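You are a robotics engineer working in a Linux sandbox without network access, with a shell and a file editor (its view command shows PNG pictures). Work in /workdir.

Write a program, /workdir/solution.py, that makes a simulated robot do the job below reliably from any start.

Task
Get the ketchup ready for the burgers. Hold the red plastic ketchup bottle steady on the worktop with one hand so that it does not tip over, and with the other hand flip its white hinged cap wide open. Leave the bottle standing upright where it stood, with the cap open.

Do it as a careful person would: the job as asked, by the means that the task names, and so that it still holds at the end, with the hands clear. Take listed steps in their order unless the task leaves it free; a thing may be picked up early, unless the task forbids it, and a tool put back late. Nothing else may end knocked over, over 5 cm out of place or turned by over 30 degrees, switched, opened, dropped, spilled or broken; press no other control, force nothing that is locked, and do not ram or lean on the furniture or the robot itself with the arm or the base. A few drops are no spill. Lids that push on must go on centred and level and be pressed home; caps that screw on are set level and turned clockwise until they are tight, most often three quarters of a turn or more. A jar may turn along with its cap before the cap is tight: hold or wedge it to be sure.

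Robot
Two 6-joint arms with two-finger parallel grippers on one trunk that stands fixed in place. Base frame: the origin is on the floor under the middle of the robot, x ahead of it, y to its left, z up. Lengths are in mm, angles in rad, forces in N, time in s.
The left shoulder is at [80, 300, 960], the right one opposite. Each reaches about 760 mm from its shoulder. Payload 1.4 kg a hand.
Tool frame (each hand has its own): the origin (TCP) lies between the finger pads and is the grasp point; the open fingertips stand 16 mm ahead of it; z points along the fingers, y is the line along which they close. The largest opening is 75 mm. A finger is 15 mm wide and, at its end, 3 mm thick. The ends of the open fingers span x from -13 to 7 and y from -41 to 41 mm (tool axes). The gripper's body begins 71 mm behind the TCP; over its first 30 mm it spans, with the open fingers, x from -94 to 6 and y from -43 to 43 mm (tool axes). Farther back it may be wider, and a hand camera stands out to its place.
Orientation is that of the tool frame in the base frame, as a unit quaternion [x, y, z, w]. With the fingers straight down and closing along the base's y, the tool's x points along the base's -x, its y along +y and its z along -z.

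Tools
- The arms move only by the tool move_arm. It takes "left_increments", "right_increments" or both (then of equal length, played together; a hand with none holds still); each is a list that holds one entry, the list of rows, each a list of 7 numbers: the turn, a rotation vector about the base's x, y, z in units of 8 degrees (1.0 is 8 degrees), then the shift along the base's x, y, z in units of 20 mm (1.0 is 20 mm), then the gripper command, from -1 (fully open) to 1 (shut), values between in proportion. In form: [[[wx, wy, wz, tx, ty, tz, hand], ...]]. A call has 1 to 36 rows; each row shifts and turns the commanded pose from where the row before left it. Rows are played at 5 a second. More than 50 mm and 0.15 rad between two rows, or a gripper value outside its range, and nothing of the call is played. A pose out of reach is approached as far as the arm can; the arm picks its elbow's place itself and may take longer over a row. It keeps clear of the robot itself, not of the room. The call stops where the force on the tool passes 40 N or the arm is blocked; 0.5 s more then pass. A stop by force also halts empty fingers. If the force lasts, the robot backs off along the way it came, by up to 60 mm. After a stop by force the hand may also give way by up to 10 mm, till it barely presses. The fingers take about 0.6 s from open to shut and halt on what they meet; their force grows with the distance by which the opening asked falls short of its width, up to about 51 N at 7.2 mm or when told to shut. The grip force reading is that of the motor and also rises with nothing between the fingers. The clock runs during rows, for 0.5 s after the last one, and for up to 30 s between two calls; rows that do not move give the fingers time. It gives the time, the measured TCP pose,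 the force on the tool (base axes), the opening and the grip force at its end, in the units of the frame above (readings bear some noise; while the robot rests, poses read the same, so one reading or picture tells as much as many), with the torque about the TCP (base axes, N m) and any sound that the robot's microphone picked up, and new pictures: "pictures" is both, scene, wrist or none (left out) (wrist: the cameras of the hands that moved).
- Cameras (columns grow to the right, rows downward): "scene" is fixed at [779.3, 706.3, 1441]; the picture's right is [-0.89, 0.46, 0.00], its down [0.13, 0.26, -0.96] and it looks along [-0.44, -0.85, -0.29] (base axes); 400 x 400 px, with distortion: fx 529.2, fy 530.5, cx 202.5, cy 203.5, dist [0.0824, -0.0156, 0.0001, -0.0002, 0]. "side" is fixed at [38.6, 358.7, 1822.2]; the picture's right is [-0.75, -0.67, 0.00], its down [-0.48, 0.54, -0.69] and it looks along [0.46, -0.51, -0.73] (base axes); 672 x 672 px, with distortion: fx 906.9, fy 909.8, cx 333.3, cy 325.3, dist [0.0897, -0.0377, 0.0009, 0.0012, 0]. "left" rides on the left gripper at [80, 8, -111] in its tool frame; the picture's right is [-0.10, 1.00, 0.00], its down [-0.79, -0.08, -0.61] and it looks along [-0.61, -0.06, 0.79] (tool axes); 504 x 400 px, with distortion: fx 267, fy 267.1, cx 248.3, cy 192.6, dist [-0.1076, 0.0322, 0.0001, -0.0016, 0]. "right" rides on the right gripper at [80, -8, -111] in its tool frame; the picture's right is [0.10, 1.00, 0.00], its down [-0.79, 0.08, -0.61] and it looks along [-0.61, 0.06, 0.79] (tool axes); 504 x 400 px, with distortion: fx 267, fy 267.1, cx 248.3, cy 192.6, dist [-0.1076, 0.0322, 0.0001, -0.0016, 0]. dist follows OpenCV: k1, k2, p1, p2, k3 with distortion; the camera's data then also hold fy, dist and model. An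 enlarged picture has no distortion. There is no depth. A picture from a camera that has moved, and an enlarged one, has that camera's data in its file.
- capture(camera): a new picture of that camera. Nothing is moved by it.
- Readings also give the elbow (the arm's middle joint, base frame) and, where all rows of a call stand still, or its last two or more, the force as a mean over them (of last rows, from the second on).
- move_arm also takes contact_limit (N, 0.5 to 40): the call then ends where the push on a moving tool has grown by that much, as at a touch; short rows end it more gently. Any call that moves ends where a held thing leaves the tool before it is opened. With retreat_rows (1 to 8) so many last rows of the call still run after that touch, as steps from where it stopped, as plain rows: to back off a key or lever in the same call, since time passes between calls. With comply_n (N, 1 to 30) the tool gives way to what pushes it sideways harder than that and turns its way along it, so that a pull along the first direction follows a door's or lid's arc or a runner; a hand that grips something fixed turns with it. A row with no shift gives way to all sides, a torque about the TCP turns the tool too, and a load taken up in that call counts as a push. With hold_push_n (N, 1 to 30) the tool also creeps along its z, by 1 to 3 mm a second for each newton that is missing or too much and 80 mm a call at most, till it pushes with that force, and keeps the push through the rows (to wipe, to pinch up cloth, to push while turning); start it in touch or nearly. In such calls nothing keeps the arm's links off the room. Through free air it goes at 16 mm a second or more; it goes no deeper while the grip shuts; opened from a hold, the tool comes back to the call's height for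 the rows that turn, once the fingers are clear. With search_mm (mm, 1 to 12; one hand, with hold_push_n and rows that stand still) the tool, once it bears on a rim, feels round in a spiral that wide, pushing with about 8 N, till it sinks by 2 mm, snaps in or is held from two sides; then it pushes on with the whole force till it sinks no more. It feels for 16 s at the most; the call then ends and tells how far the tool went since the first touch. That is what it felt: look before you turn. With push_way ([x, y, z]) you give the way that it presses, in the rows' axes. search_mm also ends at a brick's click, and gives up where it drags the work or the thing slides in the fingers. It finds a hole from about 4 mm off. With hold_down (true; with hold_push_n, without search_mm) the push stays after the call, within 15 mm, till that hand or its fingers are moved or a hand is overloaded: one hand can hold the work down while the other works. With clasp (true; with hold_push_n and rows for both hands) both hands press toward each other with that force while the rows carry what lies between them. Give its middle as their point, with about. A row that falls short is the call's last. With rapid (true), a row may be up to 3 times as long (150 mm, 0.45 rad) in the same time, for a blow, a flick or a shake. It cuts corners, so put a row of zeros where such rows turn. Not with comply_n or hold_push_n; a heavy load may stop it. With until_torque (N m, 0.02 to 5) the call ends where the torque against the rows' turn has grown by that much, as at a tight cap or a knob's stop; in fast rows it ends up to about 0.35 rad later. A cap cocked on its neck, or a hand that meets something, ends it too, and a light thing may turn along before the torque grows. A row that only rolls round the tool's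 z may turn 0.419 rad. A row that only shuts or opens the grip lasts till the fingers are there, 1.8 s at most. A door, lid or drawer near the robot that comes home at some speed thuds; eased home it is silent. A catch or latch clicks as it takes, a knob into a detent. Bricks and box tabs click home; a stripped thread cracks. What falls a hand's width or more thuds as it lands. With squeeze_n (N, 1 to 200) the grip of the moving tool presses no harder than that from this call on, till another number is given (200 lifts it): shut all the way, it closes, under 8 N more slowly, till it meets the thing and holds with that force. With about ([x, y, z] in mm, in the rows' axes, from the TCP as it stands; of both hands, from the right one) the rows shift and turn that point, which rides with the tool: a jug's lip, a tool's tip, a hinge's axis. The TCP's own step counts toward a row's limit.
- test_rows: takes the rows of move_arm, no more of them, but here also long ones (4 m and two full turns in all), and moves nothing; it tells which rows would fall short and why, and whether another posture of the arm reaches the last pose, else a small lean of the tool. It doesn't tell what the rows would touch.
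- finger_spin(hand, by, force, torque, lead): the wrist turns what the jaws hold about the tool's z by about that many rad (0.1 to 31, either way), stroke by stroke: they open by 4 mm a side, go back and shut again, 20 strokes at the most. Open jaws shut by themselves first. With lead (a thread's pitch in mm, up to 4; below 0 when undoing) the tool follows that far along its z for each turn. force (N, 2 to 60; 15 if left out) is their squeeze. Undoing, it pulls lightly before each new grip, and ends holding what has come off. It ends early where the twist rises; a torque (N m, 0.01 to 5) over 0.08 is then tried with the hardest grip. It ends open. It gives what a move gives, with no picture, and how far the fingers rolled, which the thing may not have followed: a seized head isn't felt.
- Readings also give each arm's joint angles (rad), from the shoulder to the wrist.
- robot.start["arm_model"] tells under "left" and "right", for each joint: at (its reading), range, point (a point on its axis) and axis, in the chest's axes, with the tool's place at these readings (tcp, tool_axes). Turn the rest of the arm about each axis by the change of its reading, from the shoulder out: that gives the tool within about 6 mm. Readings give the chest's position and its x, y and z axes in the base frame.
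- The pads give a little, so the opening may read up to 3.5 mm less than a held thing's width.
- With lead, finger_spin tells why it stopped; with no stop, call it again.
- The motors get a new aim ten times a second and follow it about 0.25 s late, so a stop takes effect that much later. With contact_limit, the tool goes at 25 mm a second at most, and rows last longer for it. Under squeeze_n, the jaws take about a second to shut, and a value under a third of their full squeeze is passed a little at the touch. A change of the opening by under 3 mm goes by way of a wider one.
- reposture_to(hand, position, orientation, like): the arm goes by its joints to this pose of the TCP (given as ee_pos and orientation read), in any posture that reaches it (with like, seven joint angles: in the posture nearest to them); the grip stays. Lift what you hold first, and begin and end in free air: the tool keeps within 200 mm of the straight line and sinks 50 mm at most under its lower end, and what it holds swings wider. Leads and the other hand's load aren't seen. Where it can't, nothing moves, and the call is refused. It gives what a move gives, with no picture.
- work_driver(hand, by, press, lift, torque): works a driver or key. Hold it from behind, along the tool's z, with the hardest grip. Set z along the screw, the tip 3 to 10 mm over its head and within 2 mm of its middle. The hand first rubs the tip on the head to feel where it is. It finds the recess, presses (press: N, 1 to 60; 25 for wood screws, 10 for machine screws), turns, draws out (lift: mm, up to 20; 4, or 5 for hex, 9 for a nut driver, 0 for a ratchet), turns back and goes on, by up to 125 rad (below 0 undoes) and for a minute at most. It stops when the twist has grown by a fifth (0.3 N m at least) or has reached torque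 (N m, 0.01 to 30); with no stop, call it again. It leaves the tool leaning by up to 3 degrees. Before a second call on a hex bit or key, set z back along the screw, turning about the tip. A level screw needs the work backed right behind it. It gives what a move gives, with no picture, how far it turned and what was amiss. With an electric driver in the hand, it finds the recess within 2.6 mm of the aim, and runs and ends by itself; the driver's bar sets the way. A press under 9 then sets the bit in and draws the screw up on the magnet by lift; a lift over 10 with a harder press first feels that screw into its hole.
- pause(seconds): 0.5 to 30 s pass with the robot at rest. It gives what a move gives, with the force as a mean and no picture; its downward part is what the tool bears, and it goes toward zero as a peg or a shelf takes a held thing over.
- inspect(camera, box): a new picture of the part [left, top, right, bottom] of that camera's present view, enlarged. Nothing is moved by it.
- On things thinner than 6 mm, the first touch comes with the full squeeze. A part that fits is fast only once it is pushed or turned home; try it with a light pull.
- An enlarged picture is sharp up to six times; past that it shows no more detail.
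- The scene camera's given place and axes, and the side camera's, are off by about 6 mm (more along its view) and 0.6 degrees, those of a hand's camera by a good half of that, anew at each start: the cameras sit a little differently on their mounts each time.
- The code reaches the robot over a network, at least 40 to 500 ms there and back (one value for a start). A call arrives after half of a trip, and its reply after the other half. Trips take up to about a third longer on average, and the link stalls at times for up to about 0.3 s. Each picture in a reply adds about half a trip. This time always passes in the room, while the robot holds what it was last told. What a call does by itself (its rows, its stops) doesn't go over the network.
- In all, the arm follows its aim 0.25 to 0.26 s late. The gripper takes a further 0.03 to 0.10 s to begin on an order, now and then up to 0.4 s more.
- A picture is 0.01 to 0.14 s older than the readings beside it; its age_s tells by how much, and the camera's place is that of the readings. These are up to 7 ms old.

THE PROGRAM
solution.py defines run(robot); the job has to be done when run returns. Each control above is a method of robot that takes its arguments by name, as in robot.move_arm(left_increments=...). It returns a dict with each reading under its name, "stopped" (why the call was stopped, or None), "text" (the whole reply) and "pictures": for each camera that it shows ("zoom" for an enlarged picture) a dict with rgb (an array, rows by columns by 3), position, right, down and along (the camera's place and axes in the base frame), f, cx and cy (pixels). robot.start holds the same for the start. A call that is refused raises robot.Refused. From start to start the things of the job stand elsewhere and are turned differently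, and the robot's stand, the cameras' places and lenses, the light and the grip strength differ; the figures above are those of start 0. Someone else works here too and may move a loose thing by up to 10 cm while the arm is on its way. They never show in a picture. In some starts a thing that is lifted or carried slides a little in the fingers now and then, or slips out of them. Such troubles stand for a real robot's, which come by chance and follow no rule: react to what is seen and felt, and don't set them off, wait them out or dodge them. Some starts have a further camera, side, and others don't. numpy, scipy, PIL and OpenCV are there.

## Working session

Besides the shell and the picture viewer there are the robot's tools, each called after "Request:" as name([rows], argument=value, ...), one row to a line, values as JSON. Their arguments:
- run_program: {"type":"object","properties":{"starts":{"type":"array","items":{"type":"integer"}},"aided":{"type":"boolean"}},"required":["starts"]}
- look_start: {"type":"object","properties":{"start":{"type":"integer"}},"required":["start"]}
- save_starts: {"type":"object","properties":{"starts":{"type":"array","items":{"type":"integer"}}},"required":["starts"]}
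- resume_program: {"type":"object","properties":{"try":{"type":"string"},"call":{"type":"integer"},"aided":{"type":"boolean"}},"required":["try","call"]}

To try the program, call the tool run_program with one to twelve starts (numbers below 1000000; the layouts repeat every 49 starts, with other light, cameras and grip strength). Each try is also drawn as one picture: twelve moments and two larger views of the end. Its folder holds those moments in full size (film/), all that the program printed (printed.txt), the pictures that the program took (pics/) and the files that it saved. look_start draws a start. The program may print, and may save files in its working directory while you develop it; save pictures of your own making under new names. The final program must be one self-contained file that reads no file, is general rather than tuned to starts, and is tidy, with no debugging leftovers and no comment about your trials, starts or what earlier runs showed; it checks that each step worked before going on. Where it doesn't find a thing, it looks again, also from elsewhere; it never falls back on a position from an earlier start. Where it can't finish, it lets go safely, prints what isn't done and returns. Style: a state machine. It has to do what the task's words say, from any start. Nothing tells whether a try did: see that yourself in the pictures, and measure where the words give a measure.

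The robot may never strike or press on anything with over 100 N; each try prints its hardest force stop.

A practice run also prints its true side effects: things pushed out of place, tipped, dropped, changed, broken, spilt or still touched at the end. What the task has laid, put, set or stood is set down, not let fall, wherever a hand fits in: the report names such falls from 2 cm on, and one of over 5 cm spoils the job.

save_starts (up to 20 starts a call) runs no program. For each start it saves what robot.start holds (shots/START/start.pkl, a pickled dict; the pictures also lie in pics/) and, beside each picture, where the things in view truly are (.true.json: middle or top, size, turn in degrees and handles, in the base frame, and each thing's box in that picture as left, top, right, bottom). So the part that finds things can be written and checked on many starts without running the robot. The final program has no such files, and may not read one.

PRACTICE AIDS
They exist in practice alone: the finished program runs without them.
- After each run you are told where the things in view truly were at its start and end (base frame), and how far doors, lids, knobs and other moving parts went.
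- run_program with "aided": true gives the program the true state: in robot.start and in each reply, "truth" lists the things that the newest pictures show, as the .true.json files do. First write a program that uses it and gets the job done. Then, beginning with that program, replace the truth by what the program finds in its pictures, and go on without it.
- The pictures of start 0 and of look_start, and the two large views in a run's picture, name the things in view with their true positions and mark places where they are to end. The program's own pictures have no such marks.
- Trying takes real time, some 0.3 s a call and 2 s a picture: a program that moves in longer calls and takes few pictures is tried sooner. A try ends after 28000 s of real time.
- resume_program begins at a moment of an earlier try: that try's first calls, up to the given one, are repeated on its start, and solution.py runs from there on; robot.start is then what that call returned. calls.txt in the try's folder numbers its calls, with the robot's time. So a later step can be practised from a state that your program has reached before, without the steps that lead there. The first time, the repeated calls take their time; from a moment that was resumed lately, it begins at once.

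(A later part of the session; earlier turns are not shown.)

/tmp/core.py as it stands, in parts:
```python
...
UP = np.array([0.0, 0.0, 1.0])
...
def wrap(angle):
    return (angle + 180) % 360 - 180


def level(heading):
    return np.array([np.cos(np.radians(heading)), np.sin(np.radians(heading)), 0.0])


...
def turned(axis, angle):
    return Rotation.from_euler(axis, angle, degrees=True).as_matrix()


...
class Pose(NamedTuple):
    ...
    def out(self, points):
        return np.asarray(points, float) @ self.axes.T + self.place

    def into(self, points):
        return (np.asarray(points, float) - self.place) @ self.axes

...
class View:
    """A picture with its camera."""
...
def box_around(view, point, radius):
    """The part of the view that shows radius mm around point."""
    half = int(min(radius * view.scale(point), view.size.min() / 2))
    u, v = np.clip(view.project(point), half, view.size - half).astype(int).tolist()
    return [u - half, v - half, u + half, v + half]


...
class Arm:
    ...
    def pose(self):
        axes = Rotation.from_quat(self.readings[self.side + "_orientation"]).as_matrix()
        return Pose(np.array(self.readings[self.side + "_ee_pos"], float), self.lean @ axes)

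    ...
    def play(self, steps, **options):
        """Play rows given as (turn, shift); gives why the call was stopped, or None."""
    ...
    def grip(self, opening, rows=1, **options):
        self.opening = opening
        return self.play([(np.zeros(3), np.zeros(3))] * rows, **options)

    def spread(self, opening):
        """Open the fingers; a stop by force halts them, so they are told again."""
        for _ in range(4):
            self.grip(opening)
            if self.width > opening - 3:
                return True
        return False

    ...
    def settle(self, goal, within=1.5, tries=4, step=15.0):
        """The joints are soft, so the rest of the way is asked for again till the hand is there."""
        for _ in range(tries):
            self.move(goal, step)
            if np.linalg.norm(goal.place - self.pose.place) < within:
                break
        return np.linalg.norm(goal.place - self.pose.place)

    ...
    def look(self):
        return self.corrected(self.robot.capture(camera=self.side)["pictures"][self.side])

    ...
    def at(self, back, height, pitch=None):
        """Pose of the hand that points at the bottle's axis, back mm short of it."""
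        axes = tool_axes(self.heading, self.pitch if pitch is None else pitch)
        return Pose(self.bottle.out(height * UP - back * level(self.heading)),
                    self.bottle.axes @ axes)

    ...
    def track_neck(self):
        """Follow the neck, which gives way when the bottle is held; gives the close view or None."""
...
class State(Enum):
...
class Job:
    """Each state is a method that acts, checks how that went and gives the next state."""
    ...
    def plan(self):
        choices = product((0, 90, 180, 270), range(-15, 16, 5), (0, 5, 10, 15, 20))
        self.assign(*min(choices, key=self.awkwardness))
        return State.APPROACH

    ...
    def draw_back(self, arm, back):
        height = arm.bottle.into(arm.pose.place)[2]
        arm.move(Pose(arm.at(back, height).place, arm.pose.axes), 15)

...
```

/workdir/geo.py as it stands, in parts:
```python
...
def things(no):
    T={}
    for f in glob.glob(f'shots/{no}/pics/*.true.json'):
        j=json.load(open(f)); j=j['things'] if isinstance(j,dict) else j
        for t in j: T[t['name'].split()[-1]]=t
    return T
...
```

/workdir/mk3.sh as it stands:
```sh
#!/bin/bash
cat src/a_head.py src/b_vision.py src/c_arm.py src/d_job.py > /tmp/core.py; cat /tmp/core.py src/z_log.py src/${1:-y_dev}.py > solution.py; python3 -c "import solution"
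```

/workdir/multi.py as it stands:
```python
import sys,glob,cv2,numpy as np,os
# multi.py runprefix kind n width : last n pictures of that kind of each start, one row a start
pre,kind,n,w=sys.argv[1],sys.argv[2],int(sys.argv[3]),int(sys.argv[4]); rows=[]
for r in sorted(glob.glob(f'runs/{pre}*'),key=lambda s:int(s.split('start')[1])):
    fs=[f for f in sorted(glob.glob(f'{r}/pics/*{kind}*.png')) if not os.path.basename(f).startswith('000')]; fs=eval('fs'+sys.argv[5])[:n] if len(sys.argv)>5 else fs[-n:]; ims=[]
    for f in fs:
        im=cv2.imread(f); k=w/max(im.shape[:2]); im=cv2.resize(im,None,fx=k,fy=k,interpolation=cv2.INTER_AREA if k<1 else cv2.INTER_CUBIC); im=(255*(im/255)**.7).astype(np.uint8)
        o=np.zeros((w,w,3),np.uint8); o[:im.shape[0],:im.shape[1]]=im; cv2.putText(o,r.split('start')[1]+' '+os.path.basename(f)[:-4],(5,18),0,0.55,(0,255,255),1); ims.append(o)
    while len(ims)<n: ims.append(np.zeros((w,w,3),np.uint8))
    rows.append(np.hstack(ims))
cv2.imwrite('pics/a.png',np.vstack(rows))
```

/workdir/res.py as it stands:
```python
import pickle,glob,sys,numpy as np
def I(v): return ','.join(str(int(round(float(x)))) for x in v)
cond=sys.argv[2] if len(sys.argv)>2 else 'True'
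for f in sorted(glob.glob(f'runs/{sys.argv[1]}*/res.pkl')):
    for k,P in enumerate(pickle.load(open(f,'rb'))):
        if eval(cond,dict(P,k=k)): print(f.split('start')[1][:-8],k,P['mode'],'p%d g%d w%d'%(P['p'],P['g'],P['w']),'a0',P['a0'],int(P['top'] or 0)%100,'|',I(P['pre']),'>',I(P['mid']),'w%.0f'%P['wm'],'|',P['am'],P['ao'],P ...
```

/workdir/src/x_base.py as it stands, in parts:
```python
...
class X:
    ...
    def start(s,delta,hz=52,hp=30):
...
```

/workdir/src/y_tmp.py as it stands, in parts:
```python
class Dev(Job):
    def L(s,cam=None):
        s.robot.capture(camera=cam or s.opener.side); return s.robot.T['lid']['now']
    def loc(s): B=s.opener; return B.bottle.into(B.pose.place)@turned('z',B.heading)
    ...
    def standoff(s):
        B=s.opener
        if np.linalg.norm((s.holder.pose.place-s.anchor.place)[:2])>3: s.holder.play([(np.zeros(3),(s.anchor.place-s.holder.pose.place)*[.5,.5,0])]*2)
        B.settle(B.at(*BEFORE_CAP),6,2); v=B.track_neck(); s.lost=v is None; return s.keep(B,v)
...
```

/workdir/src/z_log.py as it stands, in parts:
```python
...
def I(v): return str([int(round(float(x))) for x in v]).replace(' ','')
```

```bash
cd /workdir; ./mk3.sh y_dev; cat > t_lay.py <<'E'
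from geo import *
import pickle
class R: pass
F,Bh=[],[]
for no in range(49):
    T=things(no); b=Pose(np.r_[T['bottle']['centre'][:2],910.],turned('z',T['bottle']['yaw']))
    r=R(); r.start={}; j=Job(r)
    for a in j.arms: a.bottle=b
    j.plan(); (F if level(j.opener.heading)[1]>0 else Bh).append((no,int(b.place[0]),int(b.place[1]),int(wrap(b.yaw-90))))
print(len(F),F); print(len(Bh),Bh)
s=pickle.load(open('shots/0/start.pkl','rb')); print([(np.round(np.degrees(j['range']))) for j in s['arm_model']['left']['joints']] if 'joints' in s['arm_model']['left'] else s['arm_model']['left'])
print(things(0)['lid'])
E
python3 t_lay.py
```

```text
27 [(2, 491, 28, -106), (3, 463, -44, -108), (5, 492, 102, -81), (7, 455, -66, 154), (10, 443, -111, 114), (12, 588, -122, 106), (15, 483, 98, 122), (17, 537, 65, -137), (18, 492, 137, 117), (20, 639, 53, 135), (21, 535, 56, -139), (23, 520, 55, -89), (24, 597, 168, 156), (26, 561, 55, -143), (27, 494, -28, -100), (31, 619, -71, 127), (33, 561, 7, 141), (34, 504, -17, 143), (35, 600, -94, -118), (36, 456, -41, -140), (39, 467, 58, 98), (40, 542, 142, 156), (41, 638, -13, 151), (42, 520, -13, 160), (43, 468, 19, -166), (46, 599, 156, 124), (47, 627, -54, 144)]
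22 [(0, 514, 23, 63), (1, 579, -108, -91), (4, 484, 46, 89), (6, 516, 191, 54), (8, 527, 145, 30), (9, 490, -22, -53), (11, 489, 70, -43), (13, 586, -27, -76), (14, 465, -37, -12), (16, 498, 55, -4), (19, 473, 43, 64), (22, 487, -82, -52), (25, 526, 9, -41), (28, 497, -63, 24), (29, 472, -105, 69), (30, 519, 96, -46), (32, 573, 62, -5), (37, 514, 63, -11), (38, 505, -4, 51), (44, 504, -130, -14), (45, 533, -59, 20), (48, 486, 15, -59)]
{'at': [-0.00192, 0.13614, 0.0, 2.0663, 0.92677, 1.57603, -0.00314], 'range': [[-2.58309, 3.01942], [-1.53589, 2.05949], [0.0, 0.0], [0.03491, 3.05433], [-1.53589, 1.53589], [0.03491, 3.10669], [-2.05949, 2.05949]], 'point': [[60.0, 300.0, -40.9], [80.0, 300.0, 0.0], [80.0, 300.0, 0.0], [115.8, 300.1, 261.6], [349.0, 300.5, 165.3], [389.4, 300.6, 91.8], [350.4, 300.7, 56.0]], 'axis': [[0.0, 0.0, -1.0], [-0.0019, 1.0, 0.0], [0.0, 0.0, 0.0], [-0.0019, 1.0, 0.0], [-0.0019, 1.0, 0.0], [0.9999, 0.0019, 0.0124], [-0.0124, -0.0053, 0.9999]], 'slides': [False, False, False, False, False, False, False], 'tcp': [308.0, 301.5, -75.5], 'tool_axes': [[-0.9999, 0.0012, -0.0124], [0.0011, 1.0, 0.0053], [0.0124, 0.0053, -0.9999]]}
{'name': 'tomato ketchup bottle flip lid', 'centre': [514.0, 23.0, 1110.0], 'handles': [[524.0, 43.0, 1107.0]], 'moves': 'turns', 'axis': [0.89, -0.45, 0.0], 'pivot': [505.0, 5.0, 1107.0], 'now': -0.0, 'shut_open': [0.0, 150.0]}
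```

```bash
cd /workdir; cat > src/y_r3.py <<'E'
Z3=np.zeros(3)
def say(s,t):
    B=s.opener; R=B.bottle.axes
    a=s.L(); T=s.robot.T; print(' ',t,'L',a,I((np.array(T['lid']['pivot'])-s.robot.T0['lid']['pivot'])@R),'t%d'%(int(T['bottle']['top_z'])%100),'at',I(B.bottle.into(B.pose.place)),'C'*('click' in B.readings['text']),end=';'); return a
def examine(s):
    B=s.opener; s.H0=B.heading; a=s.standoff(); R=B.bottle.axes; Y=R[:,1]
    if 'lid' not in s.robot.T0: s.robot.T0=dict(s.robot.T)
    for k in range(5):
        B.opening=2; B.settle(B.at(55,172,3),3,2); B.track_neck(); B.settle(B.at(37,172,3),1.5,3); say(s,'under'); B.play([(Z3,110/3*UP)]*3); say(s,'up')
        B.opening=52; s.draw_back(B,62); a=s.standoff(); print(' ->',a)
        if a>5: break
    return State.RELEASE
Dev.examine=examine
Dev.verify=lambda s: State.END
E
cat src/y_rand.py src/y_r3.py > src/y_tmp.py; ./mk3.sh y_tmp
```

```text
(no output)
```

Request:
run_program(starts=[10,17,21,26,33,34,36,12], aided=true)

```text
start 10: the program ran to its end; ended at 96 s after 111 calls; force stops 0; side effects: ketchup tipped; ketchup was pushed out of place; picture: runs/038_start10/film.png
truly, at the start (base frame, mm): tomato ketchup bottle middle [443.0, -111.0, 1008.0], turned -156.0 degrees; tomato ketchup bottle flip lid middle [443.0, -111.0, 1110.0], turned to -0.0 degrees (shut 0.0, open 150.0); kitchen roll middle [428.0, -417.0, 1025.0], turned -60.0 degrees; dish brush middle [400.0, -625.0, 930.0], turned -78.0 degrees; bun top middle [681.0, 282.0, 931.0]; serving platter middle [682.0, 225.0, 920.0], turned -90.0 degrees; washing-up liquid middle [410.0, -800.0, 979.0], turned -90.0 degrees; washing-up liquid pump middle [420.0, -800.0, 1079.0], slid to -0.0 (shut 0.0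, open 13.0); bun top middle [681.0, 169.0, 931.0]; sponge middle [550.0, -680.0, 926.0]; tongs middle [618.0, 566.0, 925.0], turned 92.0 degrees; tap lever middle [654.0, -595.0, 965.0], turned to -0.0 degrees (shut 0.0, open 50.0)
truly, at the end (base frame, mm): tomato ketchup bottle middle [397.0, -79.0, 954.0]; tomato ketchup bottle flip lid middle [318.0, -20.0, 975.0], turned to -0.0 degrees (shut 0.0, open 150.0); kitchen roll middle [428.0, -417.0, 1025.0], turned -60.0 degrees; bun top middle [681.0, 169.0, 931.0]; serving platter middle [682.0, 225.0, 920.0], turned -90.0 degrees; bun top middle [681.0, 282.0, 931.0]
truly, parts that move: tomato ketchup bottle flip lid turns from 0 (shut) to 150 (open) degrees: -0 at the start, -0 to 0.7 on the way, -0 at the end; washing-up liquid pump slides from 0 (shut) to 13 (open) mm: -0 at the start, -0 to -0 on the way, -0 at the end; tap lever turns from 0 (shut) to 50 (open) degrees: -0 at the start, -0 to -0 on the way, -0 at the end
  under L 0.4 [0,-2,-1] t16 at [-10,-37,179] ;  up L 0.0 [-1,-4,-1] t16 at [3,-27,270] ; -> -0.0
  under L 0.1 [-4,-3,-1] t14 at [-2,-37,168] ;stopped in row 3 (left hand): the arm was blocked; the commanded pose is now the measured    up L -0.0 [-3,-9,0] t15 at [-12,-29,255] ; -> -0.0
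  under L 0.1 [-3,-7,-1] t14 at [0,-36,176] ;  up L 0.3 [-3,-5,-1] t12 at [-2,-32,274] ; -> 0.1
  under L 0.1 [-2,-5,-1] t14 at [0,-37,173] ;  up L 0.1 [-2,-5,-1] t13 at [-1,-32,276] ; -> 0.1
  under L 0.5 [-3,-4,-1] t14 at [-1,-37,175] ;  up L 0.5 [-4,-4,-1] t14 at [-2,-32,272] ; -> 0.5

start 17: the program ran to its end; ended at 102 s after 115 calls; force stops 0; side effects: ketchup tipped; ketchup was pushed out of place; picture: runs/038_start17/film.png
truly, at the start (base frame, mm): tomato ketchup bottle middle [537.0, 65.0, 1008.0], turned -47.0 degrees; tomato ketchup bottle flip lid middle [537.0, 65.0, 1110.0], turned to -0.0 degrees (shut 0.0, open 150.0); kitchen roll middle [478.0, -467.0, 1025.0], turned -60.0 degrees; tongs middle [668.0, 516.0, 925.0], turned 92.0 degrees; bun top middle [731.0, 232.0, 931.0]; dish brush middle [450.0, -675.0, 930.0], turned -78.0 degrees; serving platter middle [732.0, 175.0, 920.0], turned -90.0 degrees
truly, at the end (base frame, mm): tomato ketchup bottle middle [497.0, 19.0, 999.0]; tomato ketchup bottle flip lid middle [455.0, -27.0, 1079.0], turned to 0.2 degrees (shut 0.0, open 150.0); bun top middle [731.0, 119.0, 931.0]; serving platter middle [732.0, 175.0, 920.0], turned -90.0 degrees; bun top middle [731.0, 232.0, 931.0]; tongs middle [668.0, 516.0, 925.0], turned 92.0 degrees
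truly, parts that move: tomato ketchup bottle flip lid turns from 0 (shut) to 150 (open) degrees: -0 at the start, -0.1 to 0.2 on the way, 0.2 at the end
  under L -0.0 [1,-11,0] t23 at [-1,-38,167] ;  up L -0.0 [-1,-8,0] t28 at [-1,-36,270] ; -> -0.0
  under L -0.0 [-1,-4,-1] t24 at [0,-38,163] ;  up L -0.1 [0,-8,0] t18 at [3,-35,230] ; -> -0.0
  under L -0.0 [0,-11,0] t18 at [0,-36,171] ;  up L -0.0 [-1,-11,0] t19 at [2,-33,263] ; -> -0.0
  under L -0.0 [1,-8,0] t19 at [0,-37,166] ;  up L -0.0 [1,-9,0] t17 at [2,-31,252] ; -> -0.0
  under L -0.0 [1,-8,0] t17 at [0,-37,173] ;  up L -0.0 [0,-6,0] t26 at [3,-31,267] ; -> -0.0

start 21: the program ran to its end; ended at 130 s after 115 calls; force stops 0; side effects: ketchup tipped; ketchup was pushed out of place; picture: runs/038_start21/film.png
truly, at the start (base frame, mm): tomato ketchup bottle middle [535.0, 56.0, 1008.0], turned -49.0 degrees; tomato ketchup bottle flip lid middle [535.0, 56.0, 1110.0], turned to -0.0 degrees (shut 0.0, open 150.0); kitchen roll middle [528.0, -467.0, 1025.0], turned -60.0 degrees
truly, at the end (base frame, mm): tomato ketchup bottle middle [518.0, 41.0, 1009.0]; tomato ketchup bottle flip lid middle [497.0, 30.0, 1107.0], turned to -0.0 degrees (shut 0.0, open 150.0); bun top middle [781.0, 119.0, 931.0]; serving platter middle [782.0, 175.0, 920.0], turned -90.0 degrees; bun top middle [781.0, 232.0, 931.0]
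truly, parts that move: tomato ketchup bottle flip lid turns from 0 (shut) to 150 (open) degrees: -0 at the start, -0 to 0.6 on the way, -0 at the end
  under L -0.0 [0,5,-2] t25 at [1,-37,161] ;  up L -0.0 [1,-8,0] t28 at [1,-27,288] ; -> -0.0
stopped in row 3 (right hand): the arm was blocked; the commanded pose is now the measured   under L -0.0 [6,-19,0] t13 at [-2,-32,207] ;  up L -0.0 [5,-11,0] t27 at [-1,-35,262] ; -> -0.0
stopped in row 3 (right hand): the arm was blocked; the commanded pose is now the measured   under L 0.0 [7,-11,0] t24 at [-11,-33,204] ;  up L -0.0 [5,-11,0] t24 at [-1,-37,259] ; -> 0.1
stopped in row 2 (right hand): the arm was blocked; the commanded pose is now the measured   under L -0.0 [11,-31,1] t23 at [-1,-34,199] ;  up L -0.0 [10,-22,1] t26 at [-1,-39,269] ; -> 0.3
stopped in row 2 (right hand): the arm was blocked; the commanded pose is now the measured   under L -0.0 [9,-36,1] t16 at [1,-33,206] ;  up L -0.0 [7,-23,1] t14 at [2,-47,229] ; -> -0.0

start 26: the program ran to its end; ended at 91 s after 112 calls; force stops 0; side effects: ketchup tipped; ketchup was pushed out of place; picture: runs/038_start26/film.png
truly, at the start (base frame, mm): tomato ketchup bottle middle [561.0, 55.0, 1008.0], turned -53.0 degrees; tomato ketchup bottle flip lid middle [561.0, 55.0, 1110.0], turned to -0.0 degrees (shut 0.0, open 150.0); kitchen roll middle [478.0, -417.0, 1025.0], turned -60.0 degrees; dish brush middle [450.0, -625.0, 930.0], turned -78.0 degrees; bun top middle [731.0, 282.0, 931.0]; serving platter middle [732.0, 225.0, 920.0], turned -90.0 degrees; tongs middle [668.0, 566.0, 925.0], turned 92.0 degrees; bun top middle [731.0, 169.0, 931.0]
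truly, at the end (base frame, mm): tomato ketchup bottle middle [514.0, 13.0, 982.0]; tomato ketchup bottle flip lid middle [452.0, -46.0, 1035.0], turned to -0.0 degrees (shut 0.0, open 150.0); bun top middle [731.0, 169.0, 931.0]; serving platter middle [732.0, 225.0, 920.0], turned -90.0 degrees; bun top middle [731.0, 282.0, 931.0]; kitchen roll middle [478.0, -417.0, 1025.0], turned -60.0 degrees
truly, parts that move: tomato ketchup bottle flip lid turns from 0 (shut) to 150 (open) degrees: -0 at the start, -0 to 0.5 on the way, -0 at the end
  under L 0.0 [1,-2,-1] t25 at [-6,-36,177] ;  up L 0.5 [0,-9,0] t15 at [2,-31,267] ; -> -0.0
  under L 0.0 [0,-5,0] t18 at [-2,-37,168] ;  up L 0.1 [-2,-5,-1] t15 at [3,-29,270] ; -> 0.1
  under L 0.0 [0,-5,-1] t18 at [0,-35,178] ;  up L 0.1 [-2,-1,-1] t16 at [0,-31,264] ; -> 0.2
  under L 0.2 [-1,-1,-1] t16 at [1,-36,174] ;  up L 0.2 [-2,1,-1] t16 at [1,-30,266] ; -> 0.2
  under L 0.0 [1,-4,-1] t15 at [0,-38,166] ;  up L 0.0 [-1,-1,-1] t16 at [1,-33,272] ; -> 0.1

start 33: the program ran to its end; ended at 122 s after 117 calls; force stops 0; side effects: ketchup tipped; ketchup was pushed out of place; picture: runs/038_start33/film.png
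truly, at the start (base frame, mm): tomato ketchup bottle middle [561.0, 7.0, 1008.0], turned -129.0 degrees; tomato ketchup bottle flip lid middle [561.0, 7.0, 1110.0], turned to -0.0 degrees (shut 0.0, open 150.0); kitchen roll middle [478.0, -417.0, 1025.0], turned -60.0 degrees; dish brush middle [450.0, -625.0, 930.0], turned -78.0 degrees; bun top middle [731.0, 282.0, 931.0]; serving platter middle [732.0, 225.0, 920.0], turned -90.0 degrees; bun top middle [731.0, 169.0, 931.0]
truly, at the end (base frame, mm): tomato ketchup bottle middle [549.0, 24.0, 1009.0]; tomato ketchup bottle flip lid middle [538.0, 34.0, 1108.0], turned to 0.0 degrees (shut 0.0, open 150.0); kitchen roll middle [478.0, -417.0, 1025.0], turned -60.0 degrees; bun top middle [731.0, 169.0, 931.0]; serving platter middle [732.0, 225.0, 920.0], turned -90.0 degrees; bun top middle [731.0, 282.0, 931.0]; mayonnaise tub middle [878.0, -197.0, 946.0], turned -90.0 degrees
truly, parts that move: tomato ketchup bottle flip lid turns from 0 (shut) to 150 (open) degrees: -0 at the start, -0 to 0.7 on the way, 0 at the end
  under L 0.4 [2,3,-2] t20 at [0,-37,165] ;  up L -0.0 [-1,-11,-1] t25 at [-1,-30,290] C; -> -0.0
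  under L -0.0 [4,0,-2] t20 at [-9,-35,171] ;  up L 0.5 [4,-5,-1] t18 at [5,-45,203] ; -> -0.0
  under L -0.0 [3,-2,-2] t26 at [-7,-38,165] ;  up L -0.0 [2,-4,-1] t24 at [16,-40,225] ; -> -0.0
  under L -0.0 [-2,-3,-1] t22 at [-7,-38,166] ;  up L -0.0 [-5,-9,-1] t23 at [-5,-30,283] ; -> -0.0
  under L -0.0 [-4,0,-2] t22 at [0,-37,169] ;  up L -0.0 [-4,-6,-1] t32 at [-7,-30,261] ; -> -0.0

start 34: the program ran to its end; ended at 100 s after 113 calls; force stops 0; side effects: ketchup tipped; ketchup was pushed out of place; picture: runs/038_start34/film.png
truly, at the start (base frame, mm): tomato ketchup bottle middle [504.0, -17.0, 1008.0], turned -127.0 degrees; tomato ketchup bottle flip lid middle [504.0, -17.0, 1110.0], turned to -0.0 degrees (shut 0.0, open 150.0); kitchen roll middle [428.0, -417.0, 1025.0], turned -60.0 degrees; dish brush middle [400.0, -625.0, 930.0], turned -78.0 degrees; washing-up liquid middle [410.0, -800.0, 979.0], turned -90.0 degrees; bun top middle [681.0, 282.0, 931.0]; sponge middle [550.0, -680.0, 926.0]; serving platter middle [682.0, 225.0, 920.0], turned -90.0 degrees; bun top middle [681.0, 169.0, 931.0]; tongs middle [618.0, 566.0, 925.0], turned 92.0 degrees; tap lever middle [654.0, -595.0, 965.0], turned to -0.0 degrees (shut 0.0, open 50.0)
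truly, at the end (base frame, mm): tomato ketchup bottle middle [450.0, 22.0, 1001.0]; tomato ketchup bottle flip lid middle [400.0, 56.0, 1081.0], turned to -0.0 degrees (shut 0.0, open 150.0); kitchen roll middle [428.0, -417.0, 1025.0], turned -60.0 degrees; bun top middle [681.0, 169.0, 931.0]; serving platter middle [682.0, 225.0, 920.0], turned -90.0 degrees; bun top middle [681.0, 282.0, 931.0]; mayonnaise tub middle [828.0, -197.0, 946.0], turned -90.0 degrees; pale chopping board middle [841.0, -268.0, 911.0], turned -89.0 degrees; chopping board middle [845.0, -271.0, 920.0], turned -88.0 degrees
truly, parts that move: tomato ketchup bottle flip lid turns from 0 (shut) to 150 (open) degrees: -0 at the start, -0 to 10.9 on the way, -0 at the end; tap lever turns from 0 (shut) to 50 (open) degrees: -0 at the start, -0 to -0 on the way, -0 at the end; washing-up liquid pump slides from 0 (shut) to 13 (open) mm: -0 at the start, -0 to -0 on the way, -0 at the end
  under L -0.0 [1,0,-1] t24 at [-5,-35,180] ;  up L -0.0 [0,-8,0] t24 at [6,-32,263] ; -> -0.0
  under L -0.0 [2,-1,-1] t24 at [0,-37,174] ;  up L -0.0 [1,-6,0] t23 at [2,-34,273] ; -> -0.0
  under L -0.0 [2,0,-1] t21 at [-1,-41,159] ;  up L 10.9 [0,-8,1] t24 at [2,-53,180] ; -> -0.0
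stopped in row 2 (left hand): the arm was blocked; the commanded pose is now the measured    under L 0.0 [0,-19,0] t17 at [0,-31,204] ;  up L -0.0 [0,-16,0] t26 at [-2,-37,265] ; -> -0.0
  under L 0.2 [5,2,-2] t17 at [-4,-35,173] ;  up L -0.0 [2,-5,-1] t25 at [14,-47,210] ; -> -0.0

start 36: the program ran to its end; ended at 96 s after 109 calls; force stops 0; side effects: ketchup tipped; ketchup was pushed out of place; picture: runs/038_start36/film.png
truly, at the start (base frame, mm): tomato ketchup bottle middle [456.0, -41.0, 1008.0], turned -50.0 degrees; tomato ketchup bottle flip lid middle [456.0, -41.0, 1110.0], turned to -0.0 degrees (shut 0.0, open 150.0); kitchen roll middle [478.0, -417.0, 1025.0], turned -60.0 degrees; dish brush middle [450.0, -625.0, 930.0], turned -78.0 degrees; bun top middle [731.0, 282.0, 931.0]; serving platter middle [732.0, 225.0, 920.0], turned -90.0 degrees; tongs middle [668.0, 566.0, 925.0], turned 92.0 degrees; bun top middle [731.0, 169.0, 931.0]
truly, at the end (base frame, mm): tomato ketchup bottle middle [423.0, -70.0, 1005.0]; tomato ketchup bottle flip lid middle [390.0, -102.0, 1095.0], turned to 0.0 degrees (shut 0.0, open 150.0); kitchen roll middle [478.0, -417.0, 1025.0], turned -60.0 degrees; bun top middle [731.0, 169.0, 931.0]; serving platter middle [732.0, 225.0, 920.0], turned -90.0 degrees; bun top middle [731.0, 282.0, 931.0]
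truly, parts that move: tomato ketchup bottle flip lid turns from 0 (shut) to 150 (open) degrees: -0 at the start, -0 to 0.5 on the way, 0 at the end
  under L -0.0 [3,2,-1] t21 at [-5,-35,183] ;  up L -0.0 [4,-5,-1] t23 at [-1,-28,297] ; -> 0.1
  under L 0.1 [4,0,-1] t23 at [-1,-38,161] ;  up L -0.0 [5,-8,0] t27 at [0,-28,298] C; -> 0.2
  under L 0.1 [5,-4,-1] t18 at [-1,-37,165] ;  up L 0.4 [4,-6,-1] t21 at [2,-31,281] ; -> 0.3
  under L 0.3 [3,-6,-1] t22 at [1,-36,174] ;  up L 0.3 [3,-5,-1] t21 at [2,-35,284] ; -> 0.1
  under L -0.0 [3,-1,-1] t25 at [-3,-37,167] ;  up L -0.0 [3,-10,0] t27 at [0,-31,287] ; -> 0.0

start 12: the program ran to its end; ended at 139 s after 112 calls; force stops 0; side effects: none; picture: runs/038_start12/film.png
truly, at the start (base frame, mm): tomato ketchup bottle middle [588.0, -122.0, 1008.0], turned -164.0 degrees; tomato ketchup bottle flip lid middle [588.0, -122.0, 1110.0], turned to -0.0 degrees (shut 0.0, open 150.0); kitchen roll middle [478.0, -467.0, 1025.0], turned -60.0 degrees; tongs middle [668.0, 516.0, 925.0], turned 92.0 degrees; dish brush middle [450.0, -675.0, 930.0], turned -78.0 degrees; bun top middle [731.0, 232.0, 931.0]; serving platter middle [732.0, 175.0, 920.0], turned -90.0 degrees
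truly, at the end (base frame, mm): tomato ketchup bottle middle [586.0, -111.0, 1008.0]; tomato ketchup bottle flip lid middle [583.0, -100.0, 1108.0], turned to -0.0 degrees (shut 0.0, open 150.0); kitchen roll middle [478.0, -467.0, 1025.0], turned -60.0 degrees; bun top middle [731.0, 119.0, 931.0]; serving platter middle [732.0, 175.0, 920.0], turned -90.0 degrees; bun top middle [731.0, 232.0, 931.0]; mayonnaise tub middle [878.0, -247.0, 946.0], turned -90.0 degrees; pale chopping board middle [891.0, -318.0, 911.0], turned -89.0 degrees; chopping board middle [895.0, -321.0, 920.0], turned -88.0 degrees
truly, parts that move: tomato ketchup bottle flip lid turns from 0 (shut) to 150 (open) degrees: -0 at the start, -0 to 0.6 on the way, -0 at the end
  under L 0.1 [-1,-2,-1] t22 at [-4,-37,173] ;  up L -0.0 [-2,-6,-1] t26 at [6,-36,295] ; -> -0.0
  under L 0.5 [-3,1,-1] t17 at [-3,-37,174] ;  up L -0.0 [-3,-5,-1] t32 at [13,-34,284] ; -> 0.1
  under L -0.0 [-4,5,-2] t24 at [-7,-37,174] ;  up L -0.0 [-6,-5,-1] t15 at [14,-29,274] ; -> -0.0
stopped in row 2 (left hand): the arm was blocked; the commanded pose is now the measured    under L -0.0 [-8,-10,0] t22 at [-15,-36,203] ;  up L -0.0 [-7,-9,0] t21 at [-13,-38,294] ; -> -0.0
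  under L -0.0 [-4,6,-2] t24 at [-9,-37,160] ;  up L -0.0 [-6,-5,0] t28 at [6,-36,226] ; -> 0.1
```

```bash
cd /workdir; cat > src/y_u.py <<'E'
Z3=np.zeros(3)
def rows_of(steps,opens): return [np.r_[np.asarray(t)/8,np.asarray(sh)/20,np.clip(1-2*o/75,-1,1)].tolist() for (t,sh),o in zip(steps,opens)]
def raw(B,steps,opens,**kw): B.readings.update(B.robot.move_arm(**{B.side+'_increments':[rows_of(steps,opens)]},**kw)); B.opening=opens[-1]
def both(A,sa,oa,B,sb,ob,**kw):
    B.readings.update(B.robot.move_arm(**{A.side+'_increments':[rows_of(sa,oa)],B.side+'_increments':[rows_of(sb,ob)]},**kw)); A.opening=oa[-1]; B.opening=ob[-1]
def say(s,t):
    B=s.opener; R=B.bottle.axes
    a=s.L(); T=s.robot.T
    if 'lid' not in s.robot.T0: s.robot.T0=dict(T)
    print(' ',t,'L',a,I((np.array(T['lid']['pivot'])-s.robot.T0['lid']['pivot'])@R),'t%d'%(int(T['bottle'].get('top_z',0))%100),'at',I(B.bottle.into(B.pose.place)),'w%.0f'%B.width,'C'*('click' in B.readings['text']),end=';'); return a
E
cat > src/y_r4.py <<'E'
def hold(s):
    A,B=s.holder,s.opener; r=s.robot
    B.settle(B.at(50,215),4,2); v=B.look(); box=box_around(v,B.bottle.out(195*UP),42); sv=View(r.start['pictures']['scene']); sbox=box_around(sv,np.array(r.T['bottle']['centre'])+100*UP,45)
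    print(r.T['bottle'])
    def see(t):
        q=r.inspect(camera=B.side,box=box); print(t,'%.1f'%A.readings['clock'],'w%.1f f%.1f'%(A.width,A.readings[A.side+'_grasp_force']),r.T['bottle'].get('top_z'),r.T['lid']['now'],end='; ')
    A.grip(58,3); see('pre')
    for n in (1,1,1,1,2,2,3,3):
        A.grip(0,1,squeeze_n=n); see('sq%d'%n)
        if r.T['bottle'].get('top_z',0)>1106: break
    for k in range(6): see('')
    return State.END
Dev.hold=hold
E
cat src/y_rand.py src/y_u.py src/y_r4.py > src/y_tmp.py; ./mk3.sh y_tmp
```

```text
(no output)
```

Request:
run_program(starts=[17,38], aided=true)

```text
start 17: the program ran to its end; ended at 35 s after 37 calls; force stops 0; side effects: ketchup is still touched; picture: runs/039_start17/film.png
truly, at the start (base frame, mm): tomato ketchup bottle middle [537.0, 65.0, 1008.0], turned -47.0 degrees; tomato ketchup bottle flip lid middle [537.0, 65.0, 1110.0], turned to -0.0 degrees (shut 0.0, open 150.0); kitchen roll middle [478.0, -467.0, 1025.0], turned -60.0 degrees; tongs middle [668.0, 516.0, 925.0], turned 92.0 degrees; bun top middle [731.0, 232.0, 931.0]; dish brush middle [450.0, -675.0, 930.0], turned -78.0 degrees; serving platter middle [732.0, 175.0, 920.0], turned -90.0 degrees
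truly, at the end (base frame, mm): tomato ketchup bottle middle [534.0, 62.0, 1009.0]; tomato ketchup bottle flip lid middle [531.0, 59.0, 1109.0], turned to -0.0 degrees (shut 0.0, open 150.0); bun top middle [731.0, 119.0, 931.0]; serving platter middle [732.0, 175.0, 920.0], turned -90.0 degrees; bun top middle [731.0, 232.0, 931.0]
truly, parts that move: tomato ketchup bottle flip lid turns from 0 (shut) to 150 (open) degrees: -0 at the start, -0 to -0 on the way, -0 at the end
{'name': 'tomato ketchup bottle', 'centre': [537.0, 65.0, 1008.0], 'size': [82.0, 52.0, 195.0], 'yaw': -47.0, 'tilt': 0, 'foot_top_z': [910.0, 1105.0]}
pre 32.1 w57.9 f0.0 None -0.0; sq1 33.7 w51.4 f1.4 1125.0 -0.0;  33.7 w51.4 f1.4 1122.0 -0.0;  33.7 w51.4 f1.4 1127.0 -0.0;  33.7 w51.4 f1.4 1124.0 -0.0;  33.7 w51.4 f1.4 1124.0 -0.0;  33.7 w51.4 f1.4 1125.0 -0.0;  33.7 w51.4 f1.4 1125.0 -0.0;

start 38: the program ran to its end; ended at 53 s after 40 calls; force stops 0; side effects: ketchup is still touched; picture: runs/039_start38/film.png
truly, at the start (base frame, mm): tomato ketchup bottle middle [505.0, -4.0, 1008.0], turned 141.0 degrees; tomato ketchup bottle flip lid middle [505.0, -4.0, 1110.0], turned to -0.0 degrees (shut 0.0, open 150.0); kitchen roll middle [378.0, -417.0, 1025.0], turned -60.0 degrees; bun top middle [631.0, 282.0, 931.0]; serving platter middle [632.0, 225.0, 920.0], turned -90.0 degrees; bun top middle [631.0, 169.0, 931.0]; dish brush middle [350.0, -625.0, 930.0], turned -78.0 degrees; tongs middle [568.0, 566.0, 925.0], turned 92.0 degrees; sponge middle [500.0, -680.0, 926.0]
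truly, at the end (base frame, mm): tomato ketchup bottle middle [512.0, 6.0, 1009.0]; tomato ketchup bottle flip lid middle [520.0, 18.0, 1109.0], turned to -0.0 degrees (shut 0.0, open 150.0); bun top middle [631.0, 169.0, 931.0]; serving platter middle [632.0, 225.0, 920.0], turned -90.0 degrees; bun top middle [631.0, 282.0, 931.0]; mayonnaise tub middle [778.0, -197.0, 946.0], turned -90.0 degrees; kitchen roll middle [378.0, -417.0, 1025.0], turned -60.0 degrees; pale chopping board middle [791.0, -268.0, 911.0], turned -89.0 degrees; chopping board middle [795.0, -271.0, 920.0], turned -88.0 degrees
truly, parts that move: tomato ketchup bottle flip lid turns from 0 (shut) to 150 (open) degrees: -0 at the start, -0 to 0.2 on the way, -0 at the end
{'name': 'tomato ketchup bottle', 'centre': [505.0, -4.0, 1008.0], 'size': [82.0, 52.0, 195.0], 'yaw': 141.0, 'tilt': 0, 'foot_top_z': [910.0, 1105.0]}
pre 45.3 w58.0 f0.1 None -0.0; sq1 47.8 w50.6 f1.5 1118.0 0.2;  47.8 w50.6 f1.5 1114.0 -0.0;  47.8 w50.6 f1.5 1113.0 0.1;  47.8 w50.6 f1.5 1115.0 -0.0;  47.8 w50.6 f1.5 1118.0 -0.0;  47.8 w50.6 f1.5 1115.0 -0.0;  47.8 w50.6 f1.5 1115.0 -0.0;
```

```bash
cd /workdir; python3 multi.py 039 zoom 4 380 '[-8:]'
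```

```text
(no output)
```

View /workdir/pics/a.png

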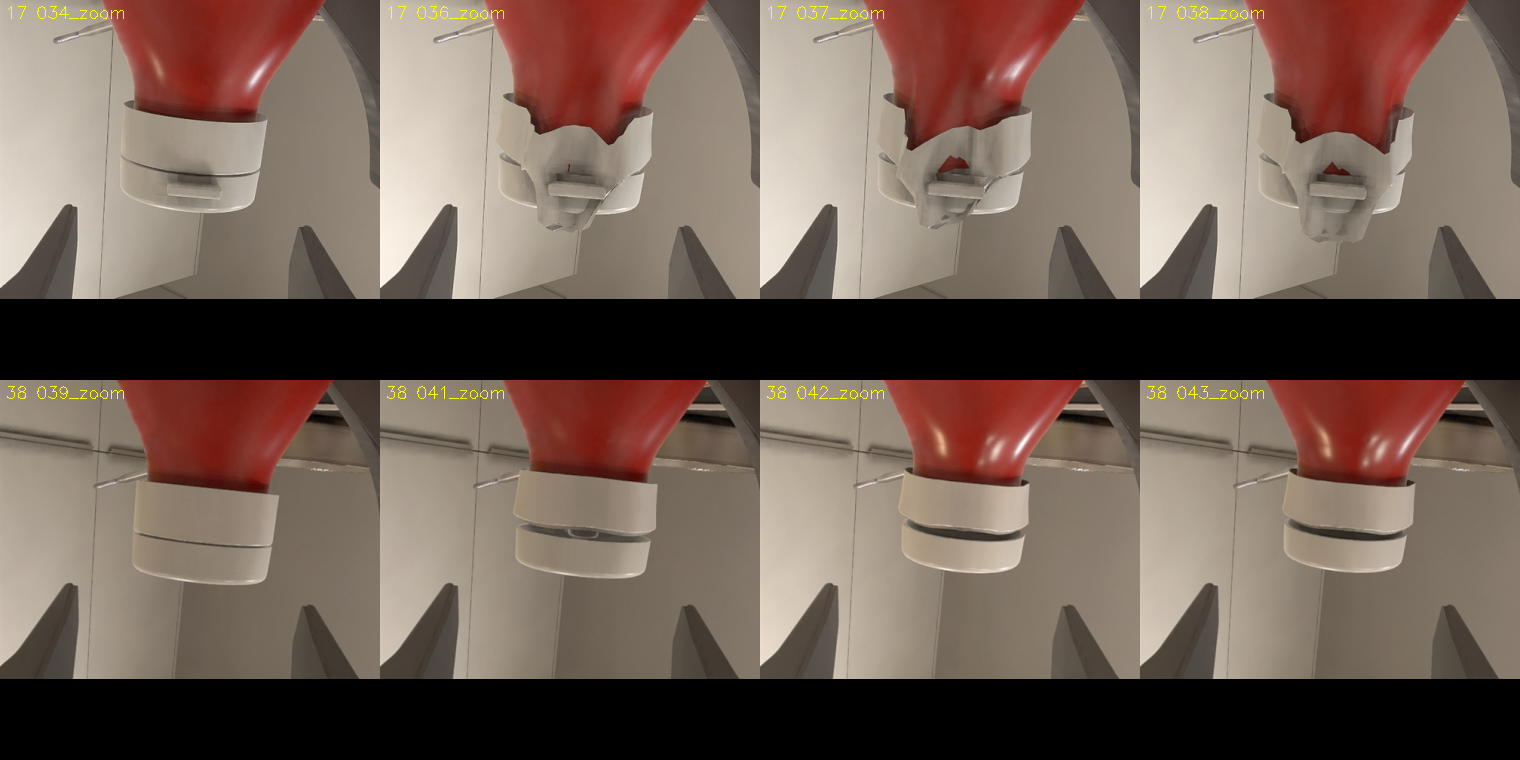

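```bash
cd /workdir; cat src/y_r1.py; python3 res.py 036 'fresh or a>5 or am>3'
```

```text
N=14; SEED=1
def draw(rng): return dict(z=rng.uniform(173,190),back=rng.uniform(-20,0),p=rng.choice([5,20]),g=rng.choice([0,0,25]),w=rng.choice([18,28]),mode=rng.choice(['plain','press','lift']))
def act(s,B,P):
    B.opening=P['w']; dz={'plain':0,'press':-12,'lift':14}[P['mode']]
    B.play([(np.zeros(3),np.zeros(3))]+[(np.zeros(3),dz*UP)]*(3 if dz else 1),squeeze_n=200)
    P['mid']=s.loc(); P['wm']=B.width; P['am']=s.L(); B.spread(52); P['ao']=s.L()
0 0 lift p5 g0 w28 a0 -0.0 25 | 17,-1,179 > 33,0,222 w18 | 8.4 59.3 59.3 S  piv 2,5,-1
0 2 plain p5 g0 w18 a0 0.4 5 | 2,-1,176 > 4,-6,187 w37 | 16.0 25.0 34.6  C piv 5,2,-2
0 11 lift p20 g0 w28 a0 0.3 6 | 9,0,166 > 9,3,169 w32 | 32.3 32.4 33.2   piv -1,17,0
11 0 lift p20 g25 w18 a0 0.3 22 | 14,1,187 > 28,-2,209 w18 | 2.8 49.5 49.6  C piv 6,-4,-1
19 0 press p5 g0 w18 a0 0.3 20 | 16,-1,169 > 22,2,171 w20 | -0.0 -0.0 -0.0   piv 6,13,0
19 1 plain p5 g0 w18 a0 -0.0 25 | 8,0,188 > 14,-3,217 w18 | 0.2 0.0 -0.0   piv 13,19,1
19 2 press p5 g25 w28 a0 -0.0 21 | 16,-2,181 > 23,-8,202 w40 | 0.1 -0.0 0.2   piv 11,8,0
19 3 plain p20 g0 w18 a0 0.2 19 | 8,1,176 > 18,0,217 w18 | 0.6 1.4 1.8 S  piv 6,3,-1
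19 4 lift p20 g0 w18 a0 1.8 8 | 16,-1,183 > 15,17,185 w30 | 75.0 74.4 150.0 S  piv -14,8,1
25 0 press p5 g25 w28 a0 -0.0 27 | 18,1,182 > 30,2,214 w31 | 0.6 1.2 1.0 S  piv 4,-4,-1
25 1 plain p20 g0 w28 a0 1.0 7 | 8,0,181 > 12,3,189 w35 | 6.3 0.8 0.8 S CC piv 5,-2,-1
25 2 lift p5 g0 w18 a0 0.8 7 | 15,1,187 > 16,-1,193 w33 | 11.6 43.3 43.4 S  piv 2,0,0
25 5 press p5 g25 w18 a0 0.8 7 | 5,3,176 > 12,0,169 w21 | 76.6 76.6 76.6   piv 1,0,-2
30 0 plain p20 g0 w18 a0 0.1 17 | 13,0,189 > 20,3,214 w18 | 0.8 0.8 0.8 S  piv 6,-2,-1
30 1 press p20 g0 w18 a0 0.8 7 | 12,-1,170 > 25,0,166 w19 | 54.2 54.2 54.2   piv 8,0,-1
38 0 lift p20 g25 w28 a0 0.2 20 | 12,0,184 > 16,2,230 w31 | 28.6 28.7 28.8   piv 2,1,0
48 0 press p20 g25 w18 a0 0.5 20 | 7,-1,177 > 7,5,180 w34 | 0.5 0.8 61.1   piv -2,-2,-2
9 0 lift p20 g0 w18 a0 -0.0 25 | 7,-1,168 > 7,-2,182 w19 | -0.0 -0.0 -0.0   piv 11,-11,0
9 1 plain p20 g0 w18 a0 -0.0 21 | 18,-2,168 > 19,-1,169 w27 | -0.0 -0.0 -0.0   piv 9,-10,0
9 2 press p20 g0 w18 a0 -0.0 20 | 19,1,186 > 34,3,209 w18 | 0.6 0.7 0.7 S  piv 7,-6,0
9 3 lift p20 g0 w28 a0 0.7 7 | 6,0,180 > 8,3,220 w28 | 0.6 0.6 0.6   piv 7,-5,0
9 4 lift p5 g0 w18 a0 0.6 8 | 14,1,188 > 18,-6,207 w18 | 0.6 0.6 0.7   piv 7,-4,0
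9 5 lift p5 g25 w18 a0 0.7 8 | 12,0,188 > 12,0,227 w18 | 0.6 0.6 0.6   piv 8,-4,0
9 6 plain p5 g0 w28 a0 0.6 7 | 11,-1,178 > 14,2,202 w28 | 0.6 0.6 0.6   piv 9,-4,0
9 7 plain p5 g0 w28 a0 0.6 7 | 19,0,184 > 20,2,192 w28 | 0.5 0.6 0.6   piv 8,-4,0
9 8 plain p20 g25 w18 a0 0.6 7 | 9,4,185 > 16,-6,203 w18 | 0.6 0.6 0.6   piv 9,-4,0
9 9 press p5 g25 w28 a0 0.6 7 | 10,1,188 > 14,3,201 w28 | 0.4 0.6 0.7   piv 6,1,-1
9 10 lift p20 g0 w18 a0 0.7 8 | 6,-1,184 > 22,-5,203 w18 | 0.7 0.7 0.7  C piv 9,-3,0
9 11 plain p5 g0 w18 a0 0.7 8 | 3,1,190 > 6,0,200 w18 | 0.5 0.7 0.7   piv 8,-2,-1
9 12 lift p20 g0 w28 a0 0.7 8 | 9,-1,189 > 9,0,232 w28 | 0.7 0.7 0.7   piv 7,-1,-1
9 13 plain p20 g0 w28 a0 0.7 8 | 34,3,188 > 33,2,194 w28 | 0.5 0.7 0.8   piv 8,-5,0
```

```bash
cd /workdir; cat > src/y_r5.py <<'E'
N=6; SEED=2
def draw(rng): return dict(z=rng.uniform(174,186),back=rng.uniform(-12,0),p=rng.choice([5,20]),g=0,w=rng.choice([26,32,36]),mode=rng.choice(['r70','r140']))
def act(s,B,P):
    B.grip(46); B.opening=P['w']; dz=int(P['mode'][1:])
    B.play([(np.zeros(3),np.zeros(3)),(np.zeros(3),dz*UP)],squeeze_n=200,rapid=True)
    P['mid']=s.loc(); P['wm']=B.width; P['am']=s.L(); B.spread(52); P['ao']=s.L()
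E
cat src/y_rand.py src/y_r5.py > src/y_tmp.py; ./mk3.sh y_tmp
```

```text
(no output)
```

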